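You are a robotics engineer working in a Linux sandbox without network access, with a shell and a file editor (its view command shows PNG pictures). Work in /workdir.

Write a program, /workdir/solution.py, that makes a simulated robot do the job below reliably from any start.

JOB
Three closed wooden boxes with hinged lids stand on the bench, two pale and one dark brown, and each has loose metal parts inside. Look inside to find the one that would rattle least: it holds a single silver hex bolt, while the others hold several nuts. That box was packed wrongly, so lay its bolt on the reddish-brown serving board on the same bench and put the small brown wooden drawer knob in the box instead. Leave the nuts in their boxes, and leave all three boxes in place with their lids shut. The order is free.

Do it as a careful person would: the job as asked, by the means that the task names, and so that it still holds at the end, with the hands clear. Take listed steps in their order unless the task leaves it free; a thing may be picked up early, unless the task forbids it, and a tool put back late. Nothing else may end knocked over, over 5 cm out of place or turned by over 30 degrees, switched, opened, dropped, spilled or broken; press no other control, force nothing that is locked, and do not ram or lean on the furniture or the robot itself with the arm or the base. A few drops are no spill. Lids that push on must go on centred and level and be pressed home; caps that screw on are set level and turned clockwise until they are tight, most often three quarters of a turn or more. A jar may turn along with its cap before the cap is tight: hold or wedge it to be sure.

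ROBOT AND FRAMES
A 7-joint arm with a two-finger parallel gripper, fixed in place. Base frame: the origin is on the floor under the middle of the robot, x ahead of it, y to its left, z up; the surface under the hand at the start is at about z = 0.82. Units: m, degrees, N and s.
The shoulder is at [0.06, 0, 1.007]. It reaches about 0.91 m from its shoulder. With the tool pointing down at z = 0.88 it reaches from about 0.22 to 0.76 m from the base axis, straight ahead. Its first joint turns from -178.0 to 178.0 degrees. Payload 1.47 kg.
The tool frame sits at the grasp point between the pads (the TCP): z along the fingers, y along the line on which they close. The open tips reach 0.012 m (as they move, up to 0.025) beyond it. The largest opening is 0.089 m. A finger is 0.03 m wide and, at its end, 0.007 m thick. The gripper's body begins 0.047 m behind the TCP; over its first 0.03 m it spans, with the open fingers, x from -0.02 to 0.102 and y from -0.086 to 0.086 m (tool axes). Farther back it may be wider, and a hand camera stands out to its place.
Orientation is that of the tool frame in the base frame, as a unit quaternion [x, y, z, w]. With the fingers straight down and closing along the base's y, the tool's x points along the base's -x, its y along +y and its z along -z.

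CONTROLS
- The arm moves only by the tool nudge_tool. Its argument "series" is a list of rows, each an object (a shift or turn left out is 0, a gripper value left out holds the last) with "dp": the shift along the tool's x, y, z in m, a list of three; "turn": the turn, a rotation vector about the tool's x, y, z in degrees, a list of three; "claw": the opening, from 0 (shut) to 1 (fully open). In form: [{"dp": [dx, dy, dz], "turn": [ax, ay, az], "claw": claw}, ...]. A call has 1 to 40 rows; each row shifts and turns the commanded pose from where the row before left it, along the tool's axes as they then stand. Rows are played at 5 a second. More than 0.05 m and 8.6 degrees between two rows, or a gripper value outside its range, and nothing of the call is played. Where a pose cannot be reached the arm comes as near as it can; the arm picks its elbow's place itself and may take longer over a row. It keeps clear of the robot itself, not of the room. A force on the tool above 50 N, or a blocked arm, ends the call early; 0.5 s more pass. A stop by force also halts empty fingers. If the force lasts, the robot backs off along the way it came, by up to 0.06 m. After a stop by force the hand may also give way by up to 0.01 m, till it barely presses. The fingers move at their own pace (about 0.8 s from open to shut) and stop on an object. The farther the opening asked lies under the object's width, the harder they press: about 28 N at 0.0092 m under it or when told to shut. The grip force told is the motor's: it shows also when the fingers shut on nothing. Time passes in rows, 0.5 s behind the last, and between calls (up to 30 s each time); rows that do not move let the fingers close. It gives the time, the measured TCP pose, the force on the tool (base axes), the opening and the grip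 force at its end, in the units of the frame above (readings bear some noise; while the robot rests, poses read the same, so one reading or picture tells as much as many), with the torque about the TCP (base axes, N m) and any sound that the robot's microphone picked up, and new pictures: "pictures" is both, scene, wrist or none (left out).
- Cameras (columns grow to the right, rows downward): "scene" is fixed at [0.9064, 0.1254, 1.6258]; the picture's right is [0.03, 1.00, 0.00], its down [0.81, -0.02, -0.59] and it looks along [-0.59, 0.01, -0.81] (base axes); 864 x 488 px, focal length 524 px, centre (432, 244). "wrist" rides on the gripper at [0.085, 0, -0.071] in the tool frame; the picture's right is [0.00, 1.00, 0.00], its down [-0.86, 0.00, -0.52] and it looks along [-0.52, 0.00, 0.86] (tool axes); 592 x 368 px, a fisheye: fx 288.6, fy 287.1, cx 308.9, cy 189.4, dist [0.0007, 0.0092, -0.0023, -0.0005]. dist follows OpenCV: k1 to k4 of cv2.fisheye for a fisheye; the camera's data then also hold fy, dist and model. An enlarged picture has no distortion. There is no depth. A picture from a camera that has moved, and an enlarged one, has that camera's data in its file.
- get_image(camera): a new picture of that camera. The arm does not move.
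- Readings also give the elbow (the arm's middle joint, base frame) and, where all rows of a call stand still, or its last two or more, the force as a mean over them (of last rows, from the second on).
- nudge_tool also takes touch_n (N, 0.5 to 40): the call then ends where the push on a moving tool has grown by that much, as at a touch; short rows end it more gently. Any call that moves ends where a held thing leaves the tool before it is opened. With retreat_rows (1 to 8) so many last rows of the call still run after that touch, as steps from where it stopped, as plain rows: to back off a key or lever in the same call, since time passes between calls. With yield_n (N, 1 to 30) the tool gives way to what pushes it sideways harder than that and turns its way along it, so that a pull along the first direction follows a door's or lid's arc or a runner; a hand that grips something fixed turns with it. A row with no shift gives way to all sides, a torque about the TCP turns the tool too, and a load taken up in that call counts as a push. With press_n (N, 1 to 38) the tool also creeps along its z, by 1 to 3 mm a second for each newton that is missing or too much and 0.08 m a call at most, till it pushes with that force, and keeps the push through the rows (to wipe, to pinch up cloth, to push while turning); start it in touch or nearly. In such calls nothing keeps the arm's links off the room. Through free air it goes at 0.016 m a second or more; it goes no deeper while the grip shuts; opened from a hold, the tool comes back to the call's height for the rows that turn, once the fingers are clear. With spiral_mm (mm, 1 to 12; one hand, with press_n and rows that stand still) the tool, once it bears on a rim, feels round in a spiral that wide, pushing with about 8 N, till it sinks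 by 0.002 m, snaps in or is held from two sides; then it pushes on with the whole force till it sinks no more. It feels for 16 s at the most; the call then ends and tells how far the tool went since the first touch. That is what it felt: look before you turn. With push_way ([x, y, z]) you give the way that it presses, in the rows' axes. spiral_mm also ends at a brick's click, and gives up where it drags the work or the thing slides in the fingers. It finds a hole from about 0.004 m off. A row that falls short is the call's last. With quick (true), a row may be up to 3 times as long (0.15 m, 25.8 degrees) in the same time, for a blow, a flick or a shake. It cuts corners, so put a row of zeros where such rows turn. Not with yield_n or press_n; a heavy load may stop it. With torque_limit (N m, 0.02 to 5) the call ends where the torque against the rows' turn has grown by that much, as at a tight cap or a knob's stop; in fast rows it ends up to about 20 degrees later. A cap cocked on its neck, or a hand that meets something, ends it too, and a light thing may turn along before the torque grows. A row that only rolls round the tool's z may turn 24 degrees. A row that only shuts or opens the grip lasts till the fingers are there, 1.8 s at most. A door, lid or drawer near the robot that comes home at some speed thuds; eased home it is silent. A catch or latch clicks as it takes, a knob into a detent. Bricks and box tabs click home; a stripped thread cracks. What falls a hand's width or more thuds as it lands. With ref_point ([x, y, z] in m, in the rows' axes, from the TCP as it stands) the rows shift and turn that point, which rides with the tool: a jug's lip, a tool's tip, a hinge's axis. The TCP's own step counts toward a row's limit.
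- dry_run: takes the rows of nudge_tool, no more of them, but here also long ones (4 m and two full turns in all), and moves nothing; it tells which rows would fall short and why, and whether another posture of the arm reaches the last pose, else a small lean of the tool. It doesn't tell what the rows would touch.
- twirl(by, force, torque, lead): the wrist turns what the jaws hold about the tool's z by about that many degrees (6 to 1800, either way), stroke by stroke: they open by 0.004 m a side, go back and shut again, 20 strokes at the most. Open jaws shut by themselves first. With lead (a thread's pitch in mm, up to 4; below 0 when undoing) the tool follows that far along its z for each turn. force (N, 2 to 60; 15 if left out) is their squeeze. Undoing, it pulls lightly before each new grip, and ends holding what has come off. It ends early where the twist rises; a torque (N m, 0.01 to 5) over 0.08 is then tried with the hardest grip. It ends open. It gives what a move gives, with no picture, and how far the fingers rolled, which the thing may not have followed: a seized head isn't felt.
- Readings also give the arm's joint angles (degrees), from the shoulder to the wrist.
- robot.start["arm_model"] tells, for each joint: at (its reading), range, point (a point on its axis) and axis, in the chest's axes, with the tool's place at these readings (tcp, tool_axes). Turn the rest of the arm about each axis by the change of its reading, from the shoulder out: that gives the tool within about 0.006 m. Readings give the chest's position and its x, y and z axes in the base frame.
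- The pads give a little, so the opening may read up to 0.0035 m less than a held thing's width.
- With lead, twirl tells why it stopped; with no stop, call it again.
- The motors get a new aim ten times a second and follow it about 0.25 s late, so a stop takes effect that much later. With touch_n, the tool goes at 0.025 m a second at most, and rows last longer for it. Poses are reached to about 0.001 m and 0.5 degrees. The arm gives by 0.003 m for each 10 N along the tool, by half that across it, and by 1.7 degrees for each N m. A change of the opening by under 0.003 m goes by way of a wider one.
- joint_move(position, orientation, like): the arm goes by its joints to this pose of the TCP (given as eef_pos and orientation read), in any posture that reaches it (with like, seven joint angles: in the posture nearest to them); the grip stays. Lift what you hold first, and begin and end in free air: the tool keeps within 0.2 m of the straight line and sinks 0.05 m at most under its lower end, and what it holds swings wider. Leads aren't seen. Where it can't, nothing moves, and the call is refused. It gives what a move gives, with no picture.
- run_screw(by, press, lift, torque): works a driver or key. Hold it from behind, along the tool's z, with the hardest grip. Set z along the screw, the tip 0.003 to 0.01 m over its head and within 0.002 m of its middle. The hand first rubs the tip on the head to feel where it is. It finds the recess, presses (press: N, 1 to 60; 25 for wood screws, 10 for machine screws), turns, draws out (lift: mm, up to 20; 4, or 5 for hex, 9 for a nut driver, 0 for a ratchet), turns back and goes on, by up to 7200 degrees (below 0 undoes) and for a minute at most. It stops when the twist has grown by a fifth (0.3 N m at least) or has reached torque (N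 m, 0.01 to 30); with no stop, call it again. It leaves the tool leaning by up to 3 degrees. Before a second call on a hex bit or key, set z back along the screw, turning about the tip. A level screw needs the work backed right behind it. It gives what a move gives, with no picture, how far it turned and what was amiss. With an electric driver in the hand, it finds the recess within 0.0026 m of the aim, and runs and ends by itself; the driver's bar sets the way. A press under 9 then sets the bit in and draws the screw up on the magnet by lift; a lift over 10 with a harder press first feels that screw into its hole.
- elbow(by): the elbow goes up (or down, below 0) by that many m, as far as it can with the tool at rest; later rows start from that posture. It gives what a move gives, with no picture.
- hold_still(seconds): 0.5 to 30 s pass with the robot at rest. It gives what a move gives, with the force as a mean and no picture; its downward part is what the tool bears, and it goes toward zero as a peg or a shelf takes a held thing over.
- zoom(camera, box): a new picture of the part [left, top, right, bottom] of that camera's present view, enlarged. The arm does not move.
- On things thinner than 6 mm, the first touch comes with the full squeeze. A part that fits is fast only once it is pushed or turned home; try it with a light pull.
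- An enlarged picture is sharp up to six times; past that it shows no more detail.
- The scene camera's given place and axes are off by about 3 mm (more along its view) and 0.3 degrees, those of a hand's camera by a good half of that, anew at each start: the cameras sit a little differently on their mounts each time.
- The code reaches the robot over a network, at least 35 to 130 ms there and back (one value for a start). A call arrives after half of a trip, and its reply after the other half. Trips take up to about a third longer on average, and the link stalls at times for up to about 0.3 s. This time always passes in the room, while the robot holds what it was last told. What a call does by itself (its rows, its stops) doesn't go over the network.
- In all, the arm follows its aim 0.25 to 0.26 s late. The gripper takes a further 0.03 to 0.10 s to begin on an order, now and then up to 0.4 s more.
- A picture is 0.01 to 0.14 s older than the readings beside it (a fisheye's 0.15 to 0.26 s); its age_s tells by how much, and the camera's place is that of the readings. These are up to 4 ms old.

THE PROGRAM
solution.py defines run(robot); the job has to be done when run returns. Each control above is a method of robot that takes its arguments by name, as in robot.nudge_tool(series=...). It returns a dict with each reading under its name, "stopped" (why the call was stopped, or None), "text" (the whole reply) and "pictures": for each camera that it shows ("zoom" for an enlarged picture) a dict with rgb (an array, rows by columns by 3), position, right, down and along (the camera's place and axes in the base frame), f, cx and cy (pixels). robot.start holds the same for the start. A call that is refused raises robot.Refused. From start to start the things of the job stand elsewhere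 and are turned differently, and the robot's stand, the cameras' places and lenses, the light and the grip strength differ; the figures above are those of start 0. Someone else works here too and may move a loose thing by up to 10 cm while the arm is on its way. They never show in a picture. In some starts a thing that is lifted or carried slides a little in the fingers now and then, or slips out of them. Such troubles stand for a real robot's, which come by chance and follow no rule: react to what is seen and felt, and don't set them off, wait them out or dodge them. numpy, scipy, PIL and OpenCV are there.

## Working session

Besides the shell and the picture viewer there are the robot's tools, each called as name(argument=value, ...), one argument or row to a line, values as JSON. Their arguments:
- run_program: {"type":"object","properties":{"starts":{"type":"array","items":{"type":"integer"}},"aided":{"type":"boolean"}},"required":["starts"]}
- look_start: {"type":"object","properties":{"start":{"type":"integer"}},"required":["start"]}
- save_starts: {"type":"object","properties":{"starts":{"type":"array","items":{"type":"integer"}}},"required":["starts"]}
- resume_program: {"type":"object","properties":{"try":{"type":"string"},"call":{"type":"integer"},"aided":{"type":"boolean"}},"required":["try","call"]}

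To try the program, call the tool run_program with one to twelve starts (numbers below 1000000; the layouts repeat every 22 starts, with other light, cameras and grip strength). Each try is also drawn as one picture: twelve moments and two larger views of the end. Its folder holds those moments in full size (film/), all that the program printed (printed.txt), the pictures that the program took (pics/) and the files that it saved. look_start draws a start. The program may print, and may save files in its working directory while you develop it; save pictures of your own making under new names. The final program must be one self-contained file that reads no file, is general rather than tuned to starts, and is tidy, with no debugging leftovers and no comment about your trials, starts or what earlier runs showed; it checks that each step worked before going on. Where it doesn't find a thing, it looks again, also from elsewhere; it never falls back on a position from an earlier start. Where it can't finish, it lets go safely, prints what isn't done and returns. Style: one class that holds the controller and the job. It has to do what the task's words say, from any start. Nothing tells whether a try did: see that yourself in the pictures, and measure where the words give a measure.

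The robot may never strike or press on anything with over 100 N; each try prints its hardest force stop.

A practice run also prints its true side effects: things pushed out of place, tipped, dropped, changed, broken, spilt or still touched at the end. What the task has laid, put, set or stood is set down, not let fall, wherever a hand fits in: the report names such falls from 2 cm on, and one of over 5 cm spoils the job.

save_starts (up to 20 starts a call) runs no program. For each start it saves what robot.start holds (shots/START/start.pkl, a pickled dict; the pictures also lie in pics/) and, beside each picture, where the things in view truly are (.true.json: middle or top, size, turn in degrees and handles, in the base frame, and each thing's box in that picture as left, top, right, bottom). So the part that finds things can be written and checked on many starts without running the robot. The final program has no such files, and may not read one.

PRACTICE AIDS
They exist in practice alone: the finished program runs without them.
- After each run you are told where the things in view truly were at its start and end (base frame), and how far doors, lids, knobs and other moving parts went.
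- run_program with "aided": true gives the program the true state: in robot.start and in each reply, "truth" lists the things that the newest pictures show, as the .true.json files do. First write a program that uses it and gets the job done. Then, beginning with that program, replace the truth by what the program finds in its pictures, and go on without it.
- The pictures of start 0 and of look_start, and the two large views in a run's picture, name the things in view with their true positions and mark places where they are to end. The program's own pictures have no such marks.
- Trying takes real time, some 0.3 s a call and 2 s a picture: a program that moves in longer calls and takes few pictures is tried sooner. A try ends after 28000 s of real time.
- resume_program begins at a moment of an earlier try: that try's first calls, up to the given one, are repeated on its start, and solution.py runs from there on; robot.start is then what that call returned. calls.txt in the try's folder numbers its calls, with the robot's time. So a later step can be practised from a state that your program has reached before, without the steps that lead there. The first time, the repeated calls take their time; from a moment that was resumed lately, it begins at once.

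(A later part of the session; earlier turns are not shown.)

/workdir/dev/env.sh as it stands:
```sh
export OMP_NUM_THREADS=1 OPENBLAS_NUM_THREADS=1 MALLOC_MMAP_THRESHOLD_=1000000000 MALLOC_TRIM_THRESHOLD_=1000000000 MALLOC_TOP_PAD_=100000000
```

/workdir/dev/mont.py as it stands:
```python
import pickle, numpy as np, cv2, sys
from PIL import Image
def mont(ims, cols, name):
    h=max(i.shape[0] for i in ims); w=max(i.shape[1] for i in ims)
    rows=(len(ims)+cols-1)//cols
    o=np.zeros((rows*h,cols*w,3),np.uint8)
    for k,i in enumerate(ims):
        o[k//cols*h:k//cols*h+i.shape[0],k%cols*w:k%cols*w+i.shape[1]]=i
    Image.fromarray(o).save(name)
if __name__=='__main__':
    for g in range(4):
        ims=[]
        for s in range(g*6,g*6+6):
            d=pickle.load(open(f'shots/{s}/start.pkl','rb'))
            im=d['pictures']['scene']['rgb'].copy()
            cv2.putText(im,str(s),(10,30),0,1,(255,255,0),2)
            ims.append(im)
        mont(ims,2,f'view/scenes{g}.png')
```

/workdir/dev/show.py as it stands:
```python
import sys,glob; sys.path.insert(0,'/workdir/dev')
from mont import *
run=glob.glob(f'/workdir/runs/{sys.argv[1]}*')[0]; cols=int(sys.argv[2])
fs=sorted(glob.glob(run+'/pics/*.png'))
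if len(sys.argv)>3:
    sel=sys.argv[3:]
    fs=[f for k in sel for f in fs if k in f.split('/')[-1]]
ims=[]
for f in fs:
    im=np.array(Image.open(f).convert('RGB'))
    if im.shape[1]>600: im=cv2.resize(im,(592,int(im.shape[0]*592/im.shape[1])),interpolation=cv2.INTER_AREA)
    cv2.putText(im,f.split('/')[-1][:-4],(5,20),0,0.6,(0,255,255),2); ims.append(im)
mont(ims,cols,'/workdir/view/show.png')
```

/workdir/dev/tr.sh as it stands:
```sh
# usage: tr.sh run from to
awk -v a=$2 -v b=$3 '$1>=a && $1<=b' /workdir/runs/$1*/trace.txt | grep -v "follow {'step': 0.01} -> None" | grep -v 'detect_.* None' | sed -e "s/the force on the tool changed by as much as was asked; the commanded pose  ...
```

View /workdir/runs/014_start48/film.png

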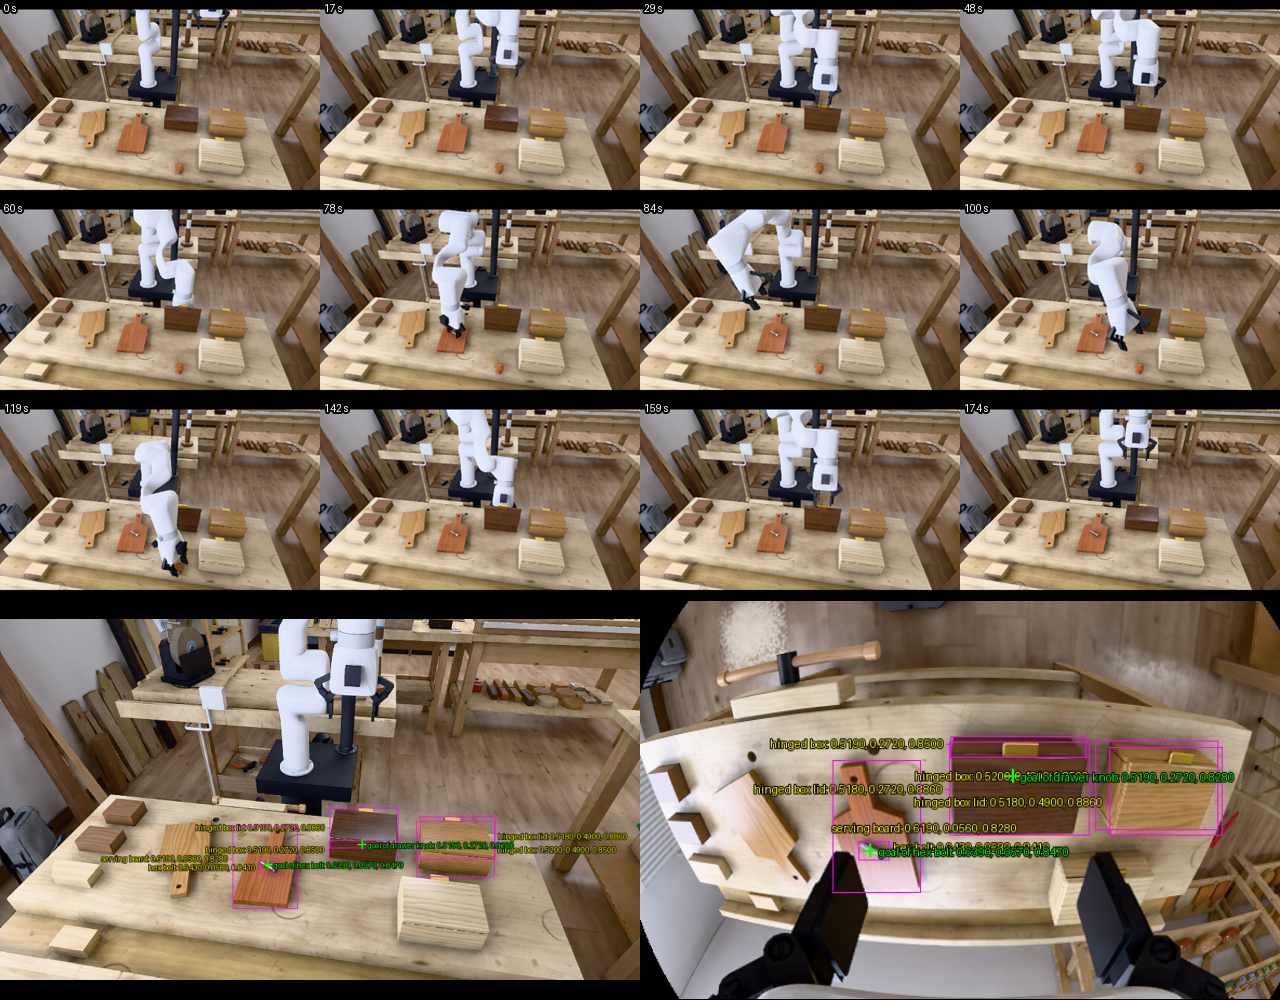

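```bash
cd /workdir && . dev/env.sh && python dev/show.py 014_start48 2 087_w 088_z 091_w 103_w; cat runs/014_start48/calls.txt | tail -22 | cut -c1-150
```

```text
65 145.8 s nudge_tool
66 147.9 s nudge_tool
67 149.5 s nudge_tool
68 150.3 s elbow
69 150.4 s get_image
70 150.5 s zoom
71 151.8 s nudge_tool
72 152.7 s elbow
73 152.7 s get_image
74 154.2 s nudge_tool
75 155.1 s elbow
76 155.9 s nudge_tool
77 158.0 s nudge_tool
78 158.8 s nudge_tool
79 160.0 s nudge_tool
80 167.6 s nudge_tool
81 168.9 s nudge_tool
82 170.1 s nudge_tool
83 170.1 s get_image
84 172.0 s nudge_tool
85 172.9 s elbow
86 173.8 s nudge_tool
```

View /workdir/view/show.png

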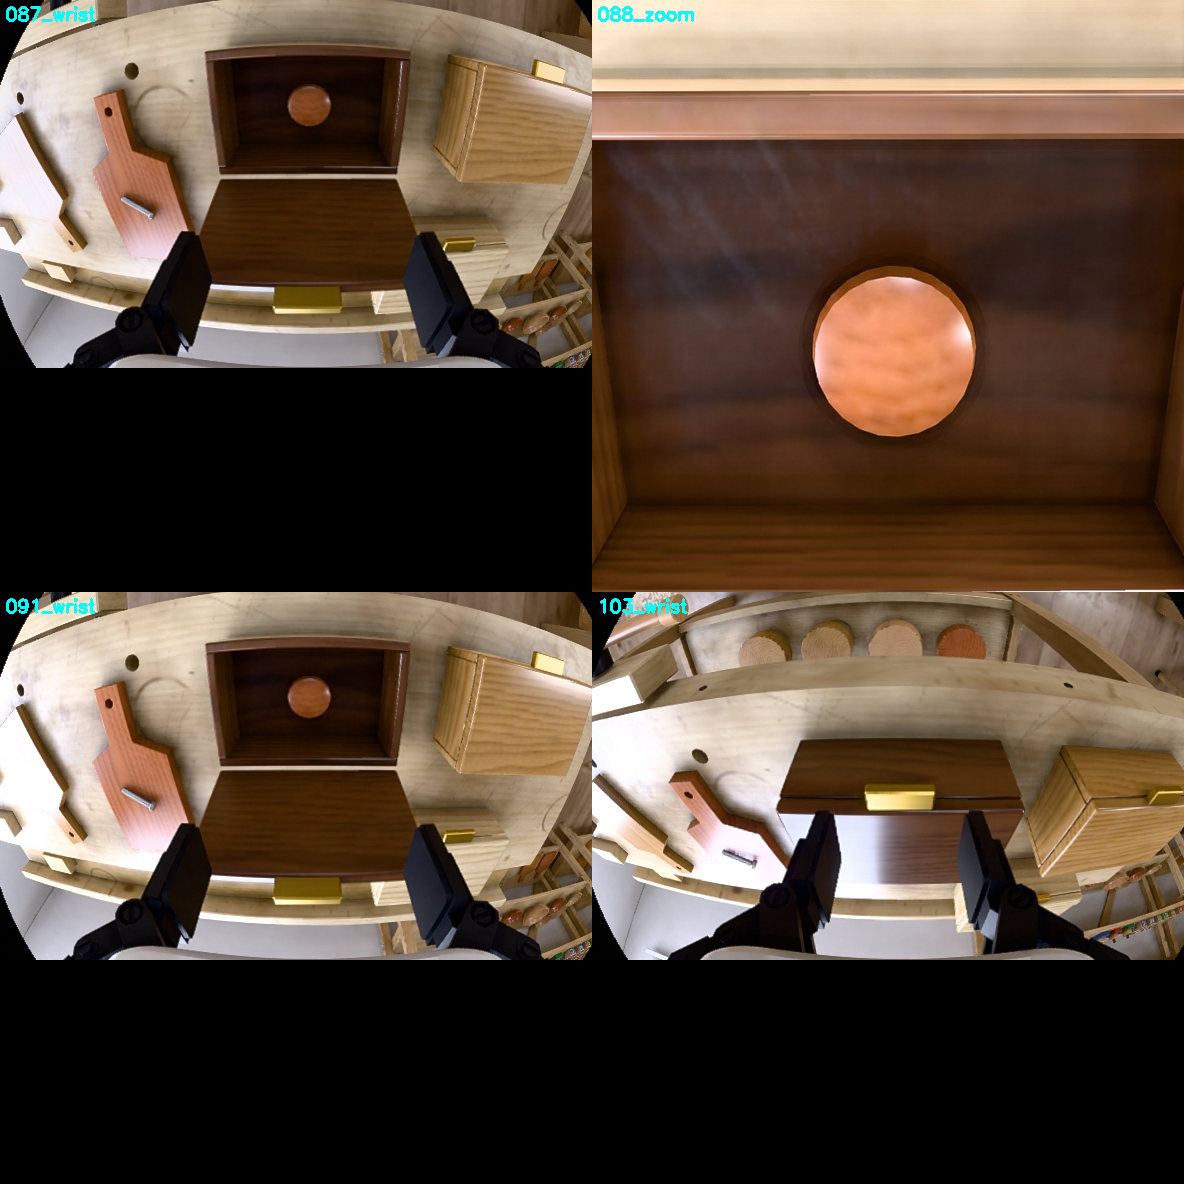

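run_program(
  starts=[60,61,62,63,64,65],
)

```text
start 60: the program ran to its end; ended at 191 s after 105 calls; force stops 0; side effects: none; picture: runs/015_start60/film.png
truly, at the start (base frame, m): hinged box lid middle [0.469, 0.27, 0.886], turned to -0.0 degrees (shut 0.0, open 100.0); serving board middle [0.597, 0.104, 0.828], turned -87.0 degrees; drawer knob middle [0.583, 0.254, 0.837], turned -48.0 degrees; third bench vice jaw middle [0.346, -0.06, 0.788], slid to 0.006 (shut 0.0, open 0.06); serving board middle [0.583, -0.16, 0.828], turned -71.0 degrees; third bench vice handle middle [0.298, -0.06, 0.78], turned to 540.0 degrees (shut 0.0, open 5400.0)
truly, at the end (base frame, m): hinged box lid middle [0.469, 0.269, 0.886], turned to -0.0 degrees (shut 0.0, open 100.0); hex bolt middle [0.574, 0.104, 0.841], turned -119.0 degrees; serving board middle [0.597, 0.104, 0.828], turned -87.0 degrees; drawer knob middle [0.463, 0.269, 0.845], turned 0.0 degrees; hinged box top [0.47, 0.269, 0.828], turned -90.0 degrees; hinged box middle [0.47, 0.269, 0.85], turned -90.0 degrees; hinged box lid middle [0.469, 0.49, 0.886], turned to -0.0 degrees (shut 0.0, open 100.0); hinged box middle [0.47, 0.49, 0.85], turned -90.0 degrees; hinged box lid middle [0.669, 0.44, 0.886], turned to -0.0 degrees (shut 0.0, open 100.0); hinged box middle [0.67, 0.44, 0.85], turned -90.0 degrees
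truly, parts that move: hinged box lid turns from 0 (shut) to 100 (open) degrees: -0 at the start, -0 to -0 on the way, -0 at the end; third bench vice jaw slides from 0 (shut) to 60 (open) mm: 6 at the start, 6 to 6 on the way, 6 at the end; third bench vice handle turns from 0 (shut) to 5400 (open) degrees: 540 at the start, 540 to 540 on the way, 540 at the end; hinged box lid turns from 0 (shut) to 100 (open) degrees: -0 at the start, -0 to -0 on the way, -0 at the end; hinged box lid turns from 0 (shut) to 100 (open) degrees: -0 at the start, -0 to -0 on the way, -0 at the end; hinged box lid turns from 0 (shut) to 100 (open) degrees: -0 at the start, -0 to -0 on the way, -0 at the end; hinged box lid turns from 0 (shut) to 100 (open) degrees: 97.6 at the start, 97.6 to 97.7 on the way, 97.7 at the end; hinged box lid turns from 0 (shut) to 100 (open) degrees: -0 at the start, -0 to -0 on the way, -0 at the end
Trouble: the fingers did not get hold of the knob
The job is done.
t 190.6 wall 286

start 61: the program ran to its end; ended at 365 s after 252 calls; force stops 0; side effects: none; picture: runs/015_start61/film.png
truly, at the start (base frame, m): hinged box lid middle [0.419, 0.27, 0.886], turned to -0.0 degrees (shut 0.0, open 100.0); serving board middle [0.487, 0.066, 0.828], turned -115.0 degrees; drawer knob middle [0.539, 0.237, 0.837], turned -2.0 degrees; hinged box middle [0.42, 0.27, 0.85], turned -90.0 degrees; hinged box lid middle [0.419, 0.49, 0.886], turned to -0.0 degrees (shut 0.0, open 100.0)
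truly, at the end (base frame, m): hinged box lid middle [0.42, 0.268, 0.886], turned to -0.0 degrees (shut 0.0, open 100.0); hex bolt middle [0.466, 0.077, 0.841], turned -119.0 degrees; serving board middle [0.487, 0.066, 0.828], turned -115.0 degrees; drawer knob middle [0.395, 0.272, 0.844], turned 160.0 degrees; hinged box top [0.421, 0.268, 0.828], turned -90.0 degrees; hinged box middle [0.421, 0.268, 0.85], turned -90.0 degrees; hinged box lid middle [0.419, 0.49, 0.886], turned to -0.0 degrees (shut 0.0, open 100.0); hinged box lid middle [0.619, 0.44, 0.886], turned to -0.0 degrees (shut 0.0, open 100.0); hinged box middle [0.42, 0.49, 0.85], turned -90.0 degrees; hinged box middle [0.62, 0.44, 0.85], turned -90.0 degrees
truly, parts that move: hinged box lid turns from 0 (shut) to 100 (open) degrees: -0 at the start, -0 to -0 on the way, -0 at the end; hinged box lid turns from 0 (shut) to 100 (open) degrees: -0 at the start, -0 to -0 on the way, -0 at the end; hinged box lid turns from 0 (shut) to 100 (open) degrees: -0 at the start, -0 to -0 on the way, -0 at the end; third bench vice jaw slides from 0 (shut) to 60 (open) mm: 6 at the start, 6 to 6 on the way, 6 at the end; third bench vice handle turns from 0 (shut) to 5400 (open) degrees: 540 at the start, 540 to 540 on the way, 540 at the end; hinged box lid turns from 0 (shut) to 100 (open) degrees: -0 at the start, -0 to -0 on the way, -0 at the end; hinged box lid turns from 0 (shut) to 100 (open) degrees: 95.8 at the start, 95.8 to 96.2 on the way, 96.1 at the end; hinged box lid turns from 0 (shut) to 100 (open) degrees: -0 at the start, -0 to -0 on the way, -0 at the end
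Trouble: the knob slipped out of the fingers
Trouble: the knob was not where the hand came for it
Trouble: the knob was not where the hand came for it
Trouble: the knob was not where the hand came for it
Trouble: the knob was not where the hand came for it
Trouble: the knob was not where the hand came for it
Not done: putting the knob in the box.
t 364.5 wall 592

start 62: the program ran to its end; ended at 215 s after 118 calls; force stops 0; side effects: none; picture: runs/015_start62/film.png
truly, at the start (base frame, m): hinged box lid middle [0.419, 0.27, 0.886], turned to -0.0 degrees (shut 0.0, open 100.0); serving board middle [0.621, 0.153, 0.828], turned 8.0 degrees; drawer knob middle [0.529, 0.389, 0.837], turned 21.0 degrees
truly, at the end (base frame, m): hinged box lid middle [0.419, 0.266, 0.886], turned to -0.0 degrees (shut 0.0, open 100.0); hex bolt middle [0.625, 0.13, 0.841], turned -118.0 degrees; serving board middle [0.621, 0.153, 0.828], turned 8.0 degrees; drawer knob middle [0.411, 0.264, 0.845], turned 20.0 degrees; hinged box top [0.42, 0.266, 0.828], turned -91.0 degrees; hinged box middle [0.42, 0.266, 0.85], turned -91.0 degrees; hinged box lid middle [0.419, 0.49, 0.886], turned to -0.0 degrees (shut 0.0, open 100.0); hinged box lid middle [0.619, 0.44, 0.886], turned to -0.0 degrees (shut 0.0, open 100.0); hinged box middle [0.42, 0.49, 0.85], turned -90.0 degrees; hinged box middle [0.62, 0.44, 0.85], turned -90.0 degrees
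truly, parts that move: hinged box lid turns from 0 (shut) to 100 (open) degrees: -0 at the start, -0 to -0 on the way, -0 at the end; hinged box lid turns from 0 (shut) to 100 (open) degrees: -0 at the start, -0 to -0 on the way, -0 at the end; hinged box lid turns from 0 (shut) to 100 (open) degrees: -0 at the start, -0 to -0 on the way, -0 at the end; hinged box lid turns from 0 (shut) to 100 (open) degrees: -0 at the start, -0 to -0 on the way, -0 at the end; third bench vice jaw slides from 0 (shut) to 60 (open) mm: 6 at the start, 6 to 6 on the way, 6 at the end; third bench vice handle turns from 0 (shut) to 5400 (open) degrees: 540 at the start, 540 to 540 on the way, 540 at the end; hinged box lid turns from 0 (shut) to 100 (open) degrees: 97 at the start, 97 to 97.1 on the way, 97.1 at the end; hinged box lid turns from 0 (shut) to 100 (open) degrees: 97 at the start, 97 to 97 on the way, 97 at the end
The job is done.
t 215.1 wall 347

start 63: the program ran to its end; ended at 133 s after 75 calls; force stops 0; side effects: none; picture: runs/015_start63/film.png
truly, at the start (base frame, m): hinged box lid middle [0.469, 0.22, 0.886], turned to -0.0 degrees (shut 0.0, open 100.0); serving board middle [0.483, 0.026, 0.828], turned 98.0 degrees; drawer knob middle [0.69, 0.129, 0.837], turned 127.0 degrees
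truly, at the end (base frame, m): hinged box lid middle [0.47, 0.221, 0.886], turned to -0.0 degrees (shut 0.0, open 100.0); hex bolt middle [0.506, 0.03, 0.841], turned -118.0 degrees; serving board middle [0.483, 0.026, 0.828], turned 98.0 degrees; drawer knob middle [0.463, 0.222, 0.845], turned 157.0 degrees; hinged box top [0.471, 0.221, 0.828], turned -90.0 degrees; hinged box middle [0.471, 0.221, 0.85], turned -90.0 degrees; hinged box lid middle [0.469, 0.44, 0.886], turned to -0.0 degrees (shut 0.0, open 100.0); hinged box middle [0.47, 0.44, 0.85], turned -90.0 degrees; hinged box lid middle [0.669, 0.39, 0.886], turned to -0.0 degrees (shut 0.0, open 100.0); hinged box middle [0.67, 0.39, 0.85], turned -90.0 degrees
truly, parts that move: hinged box lid turns from 0 (shut) to 100 (open) degrees: -0 at the start, -0 to -0 on the way, -0 at the end; hinged box lid turns from 0 (shut) to 100 (open) degrees: -0 at the start, -0 to -0 on the way, -0 at the end; hinged box lid turns from 0 (shut) to 100 (open) degrees: -0 at the start, -0 to -0 on the way, -0 at the end; hinged box lid turns from 0 (shut) to 100 (open) degrees: -0 at the start, -0 to -0 on the way, -0 at the end; third bench vice jaw slides from 0 (shut) to 60 (open) mm: 6 at the start, 6 to 6 on the way, 6 at the end; third bench vice handle turns from 0 (shut) to 5400 (open) degrees: 540 at the start, 540 to 540 on the way, 540 at the end; hinged box lid turns from 0 (shut) to 100 (open) degrees: 97 at the start, 96.9 to 97 on the way, 97 at the end; hinged box lid turns from 0 (shut) to 100 (open) degrees: -0 at the start, -0 to -0 on the way, -0 at the end
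The job is done.
t 132.6 wall 231

start 64: the program ran to its end; ended at 204 s after 103 calls; force stops 0; side effects: none; picture: runs/015_start64/film.png
truly, at the start (base frame, m): hinged box lid middle [0.469, 0.27, 0.886], turned to -0.0 degrees (shut 0.0, open 100.0); serving board middle [0.661, 0.066, 0.828], turned 84.0 degrees; drawer knob middle [0.58, 0.268, 0.837], turned 174.0 degrees; third bench vice jaw middle [0.346, -0.06, 0.788], slid to 0.006 (shut 0.0, open 0.06); serving board middle [0.583, -0.16, 0.828], turned -71.0 degrees; third bench vice handle middle [0.298, -0.06, 0.78], turned to 540.0 degrees (shut 0.0, open 5400.0); hinged box middle [0.47, 0.27, 0.85], turned -90.0 degrees
truly, at the end (base frame, m): hinged box lid middle [0.471, 0.27, 0.886], turned to -0.0 degrees (shut 0.0, open 100.0); hex bolt middle [0.685, 0.063, 0.841], turned -148.0 degrees; serving board middle [0.661, 0.066, 0.828], turned 84.0 degrees; drawer knob middle [0.465, 0.271, 0.844], turned -30.0 degrees; hinged box top [0.472, 0.27, 0.828], turned -91.0 degrees; hinged box middle [0.472, 0.27, 0.85], turned -91.0 degrees; hinged box lid middle [0.469, 0.49, 0.886], turned to -0.0 degrees (shut 0.0, open 100.0); hinged box middle [0.47, 0.49, 0.85], turned -90.0 degrees; hinged box lid middle [0.669, 0.44, 0.886], turned to -0.0 degrees (shut 0.0, open 100.0); hinged box middle [0.67, 0.44, 0.85], turned -90.0 degrees
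truly, parts that move: hinged box lid turns from 0 (shut) to 100 (open) degrees: -0 at the start, -0 to -0 on the way, -0 at the end; third bench vice jaw slides from 0 (shut) to 60 (open) mm: 6 at the start, 6 to 6 on the way, 6 at the end; third bench vice handle turns from 0 (shut) to 5400 (open) degrees: 540 at the start, 540 to 540 on the way, 540 at the end; hinged box lid turns from 0 (shut) to 100 (open) degrees: -0 at the start, -0 to -0 on the way, -0 at the end; hinged box lid turns from 0 (shut) to 100 (open) degrees: -0 at the start, -0 to -0 on the way, -0 at the end; hinged box lid turns from 0 (shut) to 100 (open) degrees: -0 at the start, -0 to -0 on the way, -0 at the end; hinged box lid turns from 0 (shut) to 100 (open) degrees: 97.4 at the start, 97.4 to 97.5 on the way, 97.4 at the end; hinged box lid turns from 0 (shut) to 100 (open) degrees: -0 at the start, -0 to -0 on the way, -0 at the end
Trouble: the knob slipped out of the fingers
The job is done.
t 204.0 wall 328

start 65: the program ran to its end; ended at 142 s after 82 calls; force stops 0; side effects: none; picture: runs/015_start65/film.png
truly, at the start (base frame, m): hinged box lid middle [0.468, 0.22, 0.886], turned to -0.0 degrees (shut 0.0, open 100.0); serving board middle [0.573, 0.031, 0.828], turned -78.0 degrees; drawer knob middle [0.646, 0.153, 0.837], turned 43.0 degrees; hinged box lid middle [0.468, 0.44, 0.886], turned to -0.0 degrees (shut 0.0, open 100.0)
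truly, at the end (base frame, m): hinged box lid middle [0.47, 0.222, 0.886], turned to -0.0 degrees (shut 0.0, open 100.0); hex bolt middle [0.553, 0.029, 0.841], turned -118.0 degrees; serving board middle [0.573, 0.031, 0.828], turned -78.0 degrees; drawer knob middle [0.464, 0.222, 0.845], turned 103.0 degrees; hinged box top [0.471, 0.221, 0.828], turned -91.0 degrees; hinged box middle [0.471, 0.221, 0.85], turned -91.0 degrees; hinged box lid middle [0.468, 0.44, 0.886], turned to -0.0 degrees (shut 0.0, open 100.0); hinged box middle [0.47, 0.44, 0.85], turned -90.0 degrees; hinged box lid middle [0.668, 0.39, 0.886], turned to -0.0 degrees (shut 0.0, open 100.0); hinged box middle [0.67, 0.39, 0.85], turned -90.0 degrees
truly, parts that move: hinged box lid turns from 0 (shut) to 100 (open) degrees: -0 at the start, -0 to -0 on the way, -0 at the end; hinged box lid turns from 0 (shut) to 100 (open) degrees: -0 at the start, -0 to -0 on the way, -0 at the end; hinged box lid turns from 0 (shut) to 100 (open) degrees: -0 at the start, -0 to -0 on the way, -0 at the end; third bench vice jaw slides from 0 (shut) to 60 (open) mm: 6 at the start, 6 to 6 on the way, 6 at the end; third bench vice handle turns from 0 (shut) to 5400 (open) degrees: 540 at the start, 540 to 540 on the way, 540 at the end; hinged box lid turns from 0 (shut) to 100 (open) degrees: 96.9 at the start, 96.9 to 97 on the way, 97 at the end; hinged box lid turns from 0 (shut) to 100 (open) degrees: 97 at the start, 97 to 97 on the way, 97 at the end; hinged box lid turns from 0 (shut) to 100 (open) degrees: -0 at the start, -0 to -0 on the way, -0 at the end
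The job is done.
t 142.3 wall 224
```

```bash
cd /workdir && sh dev/tr.sh 015_start61 90 215 200; ls runs/015_start61/pics | grep png | tr '\n' ' '
```

```text
96.0 follow {step:0.045,width:0.062} p=[0.5763,0.2544,0.9487] F=[-0.2,-0.7,0.3] w=0.0621/0.0 J=[38,48,-23,50,13,106,-10] err=[ 0.9 -2.6 0.7]
97.9 detect_knob {at:[0.535,0.234,0.82],angle:0.0,score:1.4986}
97.9 spot True {name:knob,at:[0.535,0.234,0.82],angle:0.0}
103.0 follow {step:0.01,touch_n:6.0} p=[0.5402,0.2395,0.8558] F=[0.5,0.0,-0.8] w=0.0621/0.0 J=[32,38,-6,80,2,84,-5] err=[-2.7 1.2 0.5]
105.1 set_opening {} p=[0.5437,0.2384,0.8553] F=[0.4,-0.9,0.8] w=0.0364/27.6 J=[31,38,-6,80,2,84,-5] 
106.3 follow {step:0.012} p=[0.5551,0.2448,0.8848] F=[0.0,-0.8,-1.0] w=0.0364/28.3 J=[31,40,-6,72,2,90,-5] err=[ 0.9 0.3 -0.5]
106.3 route n=29 top=0.945 [[0.56,0.23,0.88],[0.61,0.12,0.88],[0.56,0.09,0.9],[0.45,0.09,0.92],[0.42,0.19,0.94]]
116.3 follow {step:0.045,width:None} p=[0.4183,0.2684,0.9421] F=[0.6,0.5,-0.5] w=0.0128/2.6 J=[15,-14,26,141,-15,36,-128] err=[-1.1 -0.5 0.8]
117.2 set_opening {} p=[0.4183,0.2684,0.9412] F=[-0.1,0.0,-0.6] w=0.0001/22.5 J=[15,-14,26,141,-15,36,-128] 
118.5 set_opening {} p=[0.4183,0.2684,0.9412] F=[0.3,0.2,-0.1] w=0.014/0.1 J=[15,-14,26,141,-15,36,-128] 
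118.5 route n=5 top=1.029 [[0.42,0.27,0.96]]
120.1 follow {step:0.045,width:0.089} p=[0.446,0.2697,1.0281] F=[0.9,-0.3,0.1] w=0.089/0.0 J=[14,-2,20,109,1,73,-146] err=[ 0.1 0.8 -0.9]
121.0 measure_box True {pose:[0.4257,0.2688,-0.0337,95.6385]}
121.0 route n=3 top=1.014 [[0.44,0.27,1.01]]
122.6 follow {step:0.045,width:0.089} p=[0.4299,0.2683,0.9881] F=[0.3,-0.8,0.1] w=0.089/0.1 J=[14,6,20,106,5,80,-148] err=[-1.2 -0.1 2.1]
123.4 detect_knob {at:[0.4003,0.2754,0.828],angle:0.0,score:1.1852}
123.4 spot True {name:knob,at:[0.4003,0.2754,0.828],angle:0.0,grip:{yaw:210.0,lean:22,width:0.0364,opening:0.062,foot:[0.009,0.0,0.0344]}}
123.4 choose_grip {grip:{yaw:0.0,lean:0,width:0.037,opening:0.062,foot:[0.0,0.0,0.031]},at:[0.4003,0.2754,0.828],yaw:0.0,gap:0.0045}
123.4 route n=3 top=0.978 [[0.42,0.27,0.98]]
125.7 follow {step:0.045,width:0.062} p=[0.3999,0.2755,0.959] F=[-0.4,-0.2,0.4] w=0.0619/0.1 J=[16,-6,22,124,3,61,-143] err=[-0.4 0.1 -0. ]
126.6 spot False {name:knob,at:[0.4003,0.2754,0.828],angle:0.0,grip:{yaw:210.0,lean:22,width:0.0364,opening:0.062,foot:[0.009,0.0,0.0344]}}
126.6 route n=5 top=0.988 [[0.4,0.27,0.96]]
130.5 follow {step:0.045,width:0.089} p=[0.4006,0.2285,0.9868] F=[-0.9,-0.5,0.4] w=0.0891/0.1 J=[8,-20,14,138,34,57,-87] err=[ 0.3 0.1 -0.9]
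130.5 detect_knob {at:[0.4013,0.2764,0.828],angle:0.0,score:1.1566}
130.5 spot True {name:knob,at:[0.4013,0.2764,0.828],angle:0.0,grip:{yaw:210.0,lean:22,width:0.0364,opening:0.062,foot:[0.009,0.0,0.0344]}}
130.5 choose_grip {grip:{yaw:0.0,lean:0,width:0.037,opening:0.062,foot:[0.0,0.0,0.031]},at:[0.4013,0.2764,0.828],yaw:0.0,gap:0.0055}
130.5 route n=5 top=0.981 [[0.4,0.24,0.98]]
134.7 follow {step:0.045,width:0.062} p=[0.4009,0.2757,0.9603] F=[-0.1,0.1,-0.8] w=0.0621/0.0 J=[18,-6,20,124,2,61,-143] err=[-0.4 -0.7 1.3]
135.5 spot False {name:knob,at:[0.4013,0.2764,0.828],angle:0.0,grip:{yaw:210.0,lean:22,width:0.0364,opening:0.062,foot:[0.009,0.0,0.0344]}}
135.5 route n=5 top=0.988 [[0.4,0.27,0.97]]
139.3 follow {step:0.045,width:0.089} p=[0.4023,0.2296,0.9861] F=[-0.1,0.5,-0.8] w=0.0887/0.1 J=[7,-20,15,137,34,57,-86] err=[ 1. 0.2 -1.6]
140.2 detect_knob {at:[0.4013,0.2764,0.828],angle:0.0,score:1.1563}
140.2 spot True {name:knob,at:[0.4013,0.2764,0.828],angle:0.0,grip:{yaw:210.0,lean:22,width:0.0364,opening:0.062,foot:[0.009,0.0,0.0344]}}
140.2 choose_grip {grip:{yaw:0.0,lean:0,width:0.037,opening:0.062,foot:[0.0,0.0,0.031]},at:[0.4013,0.2764,0.828],yaw:0.0,gap:0.0055}
140.2 route n=5 top=0.982 [[0.4,0.24,0.98]]
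144.4 follow {step:0.045,width:0.062} p=[0.3997,0.2772,0.9586] F=[-1.0,0.1,-0.8] w=0.0619/0.0 J=[18,-6,21,124,2,61,-143] err=[-1.6 0.8 -0.4]
145.2 spot False {name:knob,at:[0.4013,0.2764,0.828],angle:0.0,grip:{yaw:210.0,lean:22,width:0.0364,opening:0.062,foot:[0.009,0.0,0.0344]}}
145.2 route n=5 top=0.988 [[0.4,0.27,0.96]]
149.2 follow {step:0.045,width:0.089} p=[0.4015,0.228,0.988] F=[-0.6,-0.1,-0.1] w=0.0887/0.1 J=[7,-20,15,137,34,58,-86] err=[ 0.2 -1.4 0.3]
149.2 detect_knob {at:[0.4013,0.2764,0.828],angle:0.0,score:1.1634}
149.2 spot True {name:knob,at:[0.4013,0.2764,0.828],angle:0.0,grip:{yaw:210.0,lean:22,width:0.0364,opening:0.062,foot:[0.009,0.0,0.0344]}}
149.2 choose_grip {grip:{yaw:0.0,lean:0,width:0.037,opening:0.062,foot:[0.0,0.0,0.031]},at:[0.4013,0.2764,0.828],yaw:0.0,gap:0.0055}
149.2 route n=5 top=0.982 [[0.4,0.24,0.98]]
153.4 follow {step:0.045,width:0.062} p=[0.4023,0.2771,0.9599] F=[-0.5,-0.3,-0.3] w=0.062/0.0 J=[17,-5,21,124,2,61,-143] err=[1. 0.7 0.9]
154.3 spot False {name:knob,at:[0.4013,0.2764,0.828],angle:0.0,grip:{yaw:210.0,lean:22,width:0.0364,opening:0.062,foot:[0.009,0.0,0.0344]}}
154.3 route n=5 top=0.988 [[0.4,0.27,0.97]]
158.3 follow {step:0.045,width:0.089} p=[0.4018,0.2292,0.9873] F=[0.8,0.1,-0.6] w=0.0888/0.0 J=[9,-20,13,137,33,57,-86] err=[ 0.5 -0.2 -0.4]
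158.3 detect_knob {at:[0.4013,0.2764,0.828],angle:0.0,score:1.1513}
158.3 spot True {name:knob,at:[0.4013,0.2764,0.828],angle:0.0,grip:{yaw:210.0,lean:22,width:0.0364,opening:0.062,foot:[0.009,0.0,0.0344]}}
158.3 route n=6 top=1.029 [[0.41,0.24,0.99]]
162.4 follow {step:0.045,width:0.089} p=[0.446,0.2702,1.03] F=[-0.6,-0.2,0.5] w=0.0888/0.2 J=[18,-2,17,108,1,73,-146] err=[0.3 1.4 1. ]
163.3 measure_box True {pose:[0.4258,0.2689,0.0013,95.4931]}
163.3 route n=6 top=1.023 [[0.44,0.26,1.02]]
167.3 follow {step:0.045,width:0.089} p=[0.4004,0.2285,0.9875] F=[-0.4,0.0,-0.6] w=0.0888/0.0 J=[7,-20,14,138,34,57,-86] err=[-0.9 -0.9 -0.2]
167.3 detect_knob {at:[0.4013,0.2764,0.828],angle:0.0,score:1.156}
167.3 spot True {name:knob,at:[0.4013,0.2764,0.828],angle:0.0,grip:{yaw:210.0,lean:22,width:0.0364,opening:0.062,foot:[0.009,0.0,0.0344]}}
167.3 choose_grip {grip:{yaw:0.0,lean:0,width:0.037,opening:0.062,foot:[0.0,0.0,0.031]},at:[0.4013,0.2764,0.828],yaw:0.0,gap:0.0055}
167.3 route n=5 top=0.982 [[0.4,0.24,0.98]]
171.6 follow {step:0.045,width:0.062} p=[0.4007,0.2769,0.9587] F=[0.4,-0.5,-0.8] w=0.0621/0.0 J=[18,-5,20,124,2,62,-143] err=[-0.6 0.5 -0.3]
172.4 spot False {name:knob,at:[0.4013,0.2764,0.828],angle:0.0,grip:{yaw:210.0,lean:22,width:0.0364,opening:0.062,foot:[0.009,0.0,0.0344]}}
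172.4 route n=5 top=0.988 [[0.4,0.27,0.96]]
176.3 follow {step:0.045,width:0.089} p=[0.4012,0.2294,0.9876] F=[0.4,-0.2,0.1] w=0.0891/0.0 J=[7,-20,15,137,34,57,-86] err=[-0.1 0. -0.1]
177.1 detect_knob {at:[0.4013,0.2764,0.828],angle:0.0,score:1.1547}
177.1 spot True {name:knob,at:[0.4013,0.2764,0.828],angle:0.0,grip:{yaw:210.0,lean:22,width:0.0364,opening:0.062,foot:[0.009,0.0,0.0344]}}
177.1 choose_grip {grip:{yaw:0.0,lean:0,width:0.037,opening:0.062,foot:[0.0,0.0,0.031]},at:[0.4013,0.2764,0.828],yaw:0.0,gap:0.0055}
177.1 route n=5 top=0.982 [[0.4,0.24,0.98]]
181.4 follow {step:0.045,width:0.062} p=[0.4018,0.2747,0.959] F=[0.1,-0.3,-0.2] w=0.062/0.1 J=[17,-6,21,124,2,61,-143] err=[ 0.5 -1.7 -0. ]
182.2 spot False {name:knob,at:[0.4013,0.2764,0.828],angle:0.0,grip:{yaw:210.0,lean:22,width:0.0364,opening:0.062,foot:[0.009,0.0,0.0344]}}
182.2 route n=5 top=0.988 [[0.4,0.27,0.96]]
186.1 follow {step:0.045,width:0.089} p=[0.3997,0.2307,0.9877] F=[0.6,0.6,-0.3] w=0.0888/0.1 J=[9,-20,13,138,34,57,-86] err=[-1.6 1.3 -0. ]
186.9 detect_knob {at:[0.4013,0.2764,0.828],angle:0.0,score:1.1616}
186.9 spot True {name:knob,at:[0.4013,0.2764,0.828],angle:0.0,grip:{yaw:210.0,lean:22,width:0.0364,opening:0.062,foot:[0.009,0.0,0.0344]}}
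186.9 choose_grip {grip:{yaw:0.0,lean:0,width:0.037,opening:0.062,foot:[0.0,0.0,0.031]},at:[0.4013,0.2764,0.828],yaw:0.0,gap:0.0055}
186.9 route n=5 top=0.982 [[0.4,0.24,0.98]]
191.2 follow {step:0.045,width:0.062} p=[0.4002,0.276,0.9601] F=[0.0,1.3,-0.1] w=0.0619/0.1 J=[19,-6,19,124,2,61,-143] err=[-1.1 -0.4 1.1]
192.0 spot False {name:knob,at:[0.4013,0.2764,0.828],angle:0.0,grip:{yaw:210.0,lean:22,width:0.0364,opening:0.062,foot:[0.009,0.0,0.0344]}}
192.0 route n=5 top=0.988 [[0.4,0.27,0.97]]
196.0 follow {step:0.045,width:0.089} p=[0.4027,0.2294,0.9868] F=[-0.3,-0.1,0.2] w=0.0887/0.1 J=[7,-20,14,137,34,58,-86] err=[ 1.4 0. -0.9]
196.0 detect_knob {at:[0.4013,0.2774,0.828],angle:0.0,score:1.1562}
196.0 spot True {name:knob,at:[0.4013,0.2774,0.828],angle:0.0,grip:{yaw:210.0,lean:22,width:0.0364,opening:0.062,foot:[0.009,0.0,0.0344]}}
196.0 choose_grip {grip:{yaw:0.0,lean:0,width:0.037,opening:0.062,foot:[0.0,0.0,0.031]},at:[0.4013,0.2774,0.828],yaw:0.0,gap:0.0055}
196.0 route n=5 top=0.981 [[0.4,0.24,0.98]]
200.2 follow {step:0.045,width:0.062} p=[0.4008,0.2788,0.9597] F=[0.0,0.1,0.5] w=0.062/0.1 J=[18,-5,21,124,2,61,-142] err=[-0.5 1.4 0.7]
201.0 spot False {name:knob,at:[0.4013,0.2774,0.828],angle:0.0,grip:{yaw:210.0,lean:22,width:0.0364,opening:0.062,foot:[0.009,0.0,0.0344]}}
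201.0 route n=5 top=0.988 [[0.4,0.27,0.97]]
204.8 follow {step:0.045,width:0.089} p=[0.402,0.2293,0.9874] F=[-1.2,-0.7,-0.3] w=0.0886/0.1 J=[7,-20,15,137,34,58,-87] err=[ 0.7 -1.1 -0.3]
204.8 detect_knob {at:[0.4013,0.2774,0.828],angle:0.0,score:1.1566}
204.8 spot True {name:knob,at:[0.4013,0.2774,0.828],angle:0.0,grip:{yaw:210.0,lean:22,width:0.0364,opening:0.062,foot:[0.009,0.0,0.0344]}}
204.8 route n=6 top=1.029 [[0.41,0.24,0.99]]
208.9 follow {step:0.045,width:0.089} p=[0.4453,0.2689,1.0292] F=[0.1,0.0,0.5] w=0.0886/0.1 J=[16,-2,19,108,0,73,-145] err=[-0.5 0. 0.2]
209.7 measure_box True {pose:[0.4258,0.2688,0.1218,95.3751]}
209.7 route n=6 top=1.022 [[0.44,0.26,1.02]]
213.7 follow {step:0.045,width:0.089} p=[0.4028,0.2303,0.9879] F=[0.4,-0.3,-0.4] w=0.0886/0.0 J=[8,-20,13,137,34,57,-86] err=[ 1.5 -0.1 0.2]
213.7 detect_knob {at:[0.4013,0.2764,0.828],angle:0.0,score:1.1644}
213.7 spot True {name:knob,at:[0.4013,0.2764,0.828],angle:0.0,grip:{yaw:210.0,lean:22,width:0.0364,opening:0.062,foot:[0.009,0.0,0.0344]}}
213.7 choose_grip {grip:{yaw:0.0,lean:0,width:0.037,opening:0.062,foot:[0.0,0.0,0.031]},at:[0.4013,0.2764,0.828],yaw:0.0,gap:0.0054}
213.7 route n=5 top=0.982 [[0.4,0.24,0.98]]
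000_scene.png 000_wrist.png 002_wrist.png 005_wrist.png 009_wrist.png 011_wrist.png 020_wrist.png 021_zoom.png 025_wrist.png 028_wrist.png 029_zoom.png 034_wrist.png 035_zoom.png 047_wrist.png 057_wrist.png 058_zoom.png 062_wrist.png 065_wrist.png 066_zoom.png 071_wrist.png 072_zoom.png 084_wrist.png 088_wrist.png 089_zoom.png 092_wrist.png 093_zoom.png 096_wrist.png 097_zoom.png 100_wrist.png 101_zoom.png 105_wrist.png 106_zoom.png 109_wrist.png 110_zoom.png 113_wrist.png 114_zoom.png 117_wrist.png 118_zoom.png 121_wrist.png 122_zoom.png 125_wrist.png 128_wrist.png 129_zoom.png 132_wrist.png 133_zoom.png 137_wrist.png 138_zoom.png 141_wrist.png 142_zoom.png 146_wrist.png 147_zoom.png 150_wrist.png 151_zoom.png 154_wrist.png 155_zoom.png 158_wrist.png 159_zoom.png 161_wrist.png 162_zoom.png 166_wrist.png 168_wrist.png 169_zoom.png 172_wrist.png 173_zoom.png 176_wrist.png 177_zoom.png 180_wrist.png 181_zoom.png 183_wrist.png 184_zoom.png 188_wrist.png 189_zoom.png 191_wrist.png 192_zoom.png 195_wrist.png 196_zoom.png 199_wrist.png 200_zoom.png 203_wrist.png 205_wrist.png 206_zoom.png 210_wrist.png 211_zoom.png 213_wrist.png 214_zoom.png 217_wrist.png 218_zoom.png 221_wrist.png 222_zoom.png 225_wrist.png 226_zoom.png 228_wrist.png 229_zoom.png 232_wrist.png 233_zoom.png 236_wrist.png 237_zoom.png 240_wrist.png 242_wrist.png 243_zoom.png 246_wrist.png 247_zoom.png 250_wrist.png 251_zoom.png 254_wrist.png 255_zoom.png 257_wrist.png 258_zoom.png 261_wrist.png 262_zoom.png 265_wrist.png 266_zoom.png 270_wrist.png 271_zoom.png 273_wrist.png 274_zoom.png 277_wrist.png 286_wrist.png 
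```

```bash
cd /workdir && sh dev/tr.sh 015_start64 95 185 200; ls runs/015_start64/pics | grep png | tr '\n' ' '
```

```text
98.4 follow {step:0.045,width:0.089} p=[0.4933,0.2692,1.0283] F=[-0.4,-0.1,0.3] w=0.0889/0.0 J=[24,6,8,100,-1,74,-147] err=[-0.9 -0.1 -0.7]
98.4 measure_box True {pose:[0.4727,0.2699,-0.4901,97.1362]}
98.4 route n=2 top=1.055 [[0.51,0.27,1.04]]
100.0 follow {step:0.045,width:0.055} p=[0.5214,0.2703,1.055] F=[-0.5,0.1,-0.1] w=0.0544/0.0 J=[25,-2,9,110,-13,56,-140] err=[0.8 0.8 0.3]
102.2 follow {step:0.01,touch_n:8.0} p=[0.5346,0.2687,1.0171] F=[0.2,0.0,0.0] w=0.0544/0.1 J=[25,1,8,113,-14,50,-139] err=[ 0.4 -0.7 -0. ]
103.4 set_opening {} p=[0.5341,0.2692,1.0172] F=[-0.6,-1.1,0.0] w=0.0399/5.1 J=[25,1,8,113,-14,50,-139] 
111.2 follow {step:0.012} p=[0.3919,0.2708,0.9035] F=[-0.8,-0.3,2.1] w=0.0399/5.3 J=[29,-10,14,142,-14,38,-126] err=[0. 0.2 1. ]
112.4 set_opening {} p=[0.392,0.2707,0.9026] F=[0.2,0.6,-0.1] w=0.0549/0.1 J=[29,-10,14,142,-14,37,-126] 
113.6 follow {step:0.02} p=[0.383,0.2708,0.9462] F=[0.0,0.5,-0.1] w=0.0549/0.0 J=[30,-15,13,140,-10,45,-129] err=[ 0.1 -0.2 -0.2]
113.6 measure_box True {pose:[0.472,0.2696,-0.5055,0.0]}
113.6 choose_grip {grip:{yaw:0.0,lean:0,width:0.037,opening:0.062,foot:[0.0,0.0,0.031]},at:[0.576,0.268,0.82],yaw:0.0,gap:0.012}
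113.6 route n=10 top=0.951 [[0.4,0.27,0.95],[0.52,0.27,0.95]]
115.8 follow {step:0.045,width:0.062} p=[0.5764,0.2681,0.9509] F=[0.1,0.4,1.3] w=0.0617/0.0 J=[22,22,7,90,-3,68,-151] err=[ 0.4 0.1 -0.1]
115.8 detect_knob {at:[0.582,0.267,0.82],angle:0.0,score:1.2706}
115.8 spot True {name:knob,at:[0.582,0.267,0.82],angle:0.0}
120.9 follow {step:0.01,touch_n:6.0} p=[0.5755,0.2688,0.8512] F=[-0.9,-0.2,0.4] w=0.0617/0.0 J=[23,28,5,98,-3,54,-151] err=[-0.5 0.8 0.2]
122.8 set_opening {} p=[0.5753,0.2687,0.8512] F=[0.0,-0.1,0.7] w=0.0362/28.1 J=[23,28,5,98,-3,54,-151] 
124.0 follow {step:0.012} p=[0.575,0.2684,0.8815] F=[0.0,-0.3,-0.7] w=0.0362/27.5 J=[23,26,5,96,-2,58,-151] err=[-0.3 -0.3 0.3]
124.0 route n=5 top=0.881 [[0.59,0.25,0.88]]
126.3 follow {step:0.045,width:None} -> stopped in row 3:the held thing left the tool; the commanded pose is now the measured one p=[0.6356,0.1961,0.8813] F=[0.0,0.4,0.6] w=0.0/22.4 J=[16,31,4,89
127.3 set_opening {} p=[0.6357,0.1961,0.8813] F=[-0.8,-0.4,0.5] w=0.0/23.0 J=[16,31,4,89,-2,60,-160] 
128.5 set_opening {} p=[0.6356,0.1961,0.8812] F=[-0.5,0.4,-0.1] w=0.0139/0.1 J=[16,31,4,89,-2,60,-160] 
128.5 route n=15 top=0.945 [[0.62,0.2,0.89],[0.53,0.23,0.94],[0.42,0.26,0.94]]
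133.3 follow {step:0.045,width:0.055} p=[0.3817,0.2701,0.9419] F=[0.2,-0.1,0.1] w=0.055/0.1 J=[31,-15,13,140,-10,44,-129] err=[ 0.9 -0.3 0.8]
133.3 measure_box True {pose:[0.4703,0.2698,-0.8861,0.0]}
135.6 follow {step:0.01,touch_n:8.0} p=[0.3889,0.2711,0.9027] F=[-0.1,0.3,0.4] w=0.055/0.0 J=[30,-10,14,143,-13,37,-127] err=[-0.6 0.1 0.2]
137.0 set_opening {} p=[0.3888,0.271,0.9028] F=[-0.1,0.7,0.3] w=0.0399/5.9 J=[29,-10,14,143,-13,37,-126] 
142.6 follow {step:0.012} p=[0.5321,0.2695,1.0149] F=[0.2,-1.7,1.0] w=0.0399/5.3 J=[25,1,8,113,-14,50,-138] err=[ 0.6 0.7 -0.8]
144.0 set_opening {} p=[0.5313,0.2701,1.0145] F=[-0.4,0.2,0.0] w=0.0549/0.0 J=[26,1,8,113,-14,50,-138] 
145.2 follow {step:0.02} p=[0.5196,0.2701,1.0576] F=[-0.5,-0.4,-0.5] w=0.0549/0.1 J=[26,-2,9,110,-13,57,-139] err=[-0. -0.2 0.1]
145.2 route n=3 top=1.048 [[0.51,0.27,1.05]]
146.4 follow {step:0.045,width:0.089} p=[0.4909,0.2691,1.0291] F=[0.8,0.5,0.3] w=0.0889/0.0 J=[25,5,8,100,-1,74,-146] err=[ 0.6 -0.4 0.1]
146.4 measure_box True {pose:[0.4779,0.2711,-0.759,95.1183]}
146.4 route n=14 top=1.035 [[0.49,0.25,1.03],[0.54,0.17,1.02],[0.64,0.16,0.99]]
151.2 follow {step:0.045,width:0.089} p=[0.659,0.1549,0.9784] F=[0.4,0.2,0.8] w=0.0889/0.2 J=[7,40,-2,59,24,92,-116] err=[-0.2 -0.5 -1.3]
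151.2 detect_knob {at:[0.6237,0.1861,0.82],angle:0.0,score:1.2805}
151.2 spot True {name:knob,at:[0.6237,0.1861,0.82],angle:0.0,grip:{yaw:0.0,lean:0,width:0.0362,opening:0.062,foot:[0.0,0.0,0.031]}}
151.2 choose_grip {grip:{yaw:210.0,lean:8,width:0.037,opening:0.062,foot:[0.0033,0.0,0.0329]},at:[0.6237,0.1861,0.82],yaw:210.0,gap:0.012}
151.2 route n=9 top=0.975 [[0.66,0.16,0.98],[0.64,0.19,0.96]]
156.0 follow {step:0.045,width:0.062} p=[0.6369,0.1931,0.952] F=[0.5,0.8,0.4] w=0.0613/0.0 J=[34,38,-23,68,12,85,-18] err=[ 0.1 -0.6 -0. ]
157.4 detect_knob {at:[0.6327,0.1871,0.82],angle:0.0,score:1.1629}
157.4 spot True {name:knob,at:[0.6327,0.1871,0.82],angle:0.0,grip:{yaw:0.0,lean:0,width:0.0362,opening:0.062,foot:[0.0,0.0,0.031]}}
162.5 follow {step:0.01,touch_n:6.0} p=[0.6248,0.187,0.8535] F=[0.1,-0.8,-0.7] w=0.0613/0.0 J=[35,39,-22,82,12,70,-19] err=[0. 0.3 0.5]
163.9 set_opening {} p=[0.6249,0.1868,0.8535] F=[0.6,-0.2,0.3] w=0.0411/28.1 J=[35,39,-22,82,12,70,-19] 
165.1 follow {step:0.012} p=[0.628,0.1884,0.8828] F=[0.3,0.2,-0.4] w=0.0411/28.5 J=[34,38,-22,79,11,74,-18] err=[-0.6 -0.5 -0.7]
165.1 route n=26 top=0.945 [[0.63,0.18,0.89],[0.66,0.1,0.91],[0.56,0.09,0.92],[0.49,0.14,0.93],[0.46,0.25,0.94]]
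173.7 follow {step:0.045,width:None} p=[0.4561,0.2717,0.9401] F=[-0.2,0.1,-0.9] w=0.0411/27.9 J=[27,-1,10,125,-6,50,-140] err=[0.4 0.5 1.1]
173.7 carry_over {grip:{yaw:210.0,lean:8,width:0.0411,opening:0.062,foot:[0.0033,0.0,0.0329]},at:[0.4679,0.2712,0.828],yaw:0,gap:0.012}
177.1 follow {step:0.006,touch_n:5.0} p=[0.4671,0.2702,0.8714] F=[0.2,-0.5,0.3] w=0.0411/27.6 J=[26,7,9,128,-9,39,-138] err=[ 0.5 -1. 0.4]
180.0 follow {step:0.0012,touch_n:3.0} -> stopped in row 12:TOUCH p=[0.4669,0.2706,0.862] F=[-0.2,0.0,0.6] w=0.0411/27.8 J=[26,8,9,128,-10,38,-137] err=[-0.2 0.4 9. ]
181.2 set_opening {} p=[0.4669,0.2706,0.862] F=[0.1,1.3,-0.3] w=0.0528/0.0 J=[26,8,9,128,-10,38,-137] 
183.4 follow {step:0.012} p=[0.4544,0.2699,0.9508] F=[0.9,-0.2,-0.6] w=0.053/0.1 J=[26,-2,10,123,-6,52,-140] err=[ 0. -0.7 -0.3]
183.4 route n=5 top=1.029 [[0.46,0.27,0.97]]
184.6 follow {step:0.045,width:0.089} p=[0.4965,0.2714,1.0272] F=[0.1,-0.2,0.1] w=0.0888/0.2 J=[24,7,8,99,-1,74,-147] err=[-1.4 0.6 -1.8]
000_scene.png 000_wrist.png 002_wrist.png 005_wrist.png 009_wrist.png 011_wrist.png 020_wrist.png 021_zoom.png 025_wrist.png 028_wrist.png 029_zoom.png 031_wrist.png 032_zoom.png 043_wrist.png 051_wrist.png 052_zoom.png 055_wrist.png 059_wrist.png 060_zoom.png 063_wrist.png 071_wrist.png 073_wrist.png 074_zoom.png 084_wrist.png 093_wrist.png 095_wrist.png 096_zoom.png 100_wrist.png 101_zoom.png 114_wrist.png 115_zoom.png 118_wrist.png 126_wrist.png 
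```

```bash
cd /workdir && . dev/env.sh && python dev/show.py 015_start61 3 084_w 088_w 089_z 092_w 093_z 097_z
```

```text
(no output)
```

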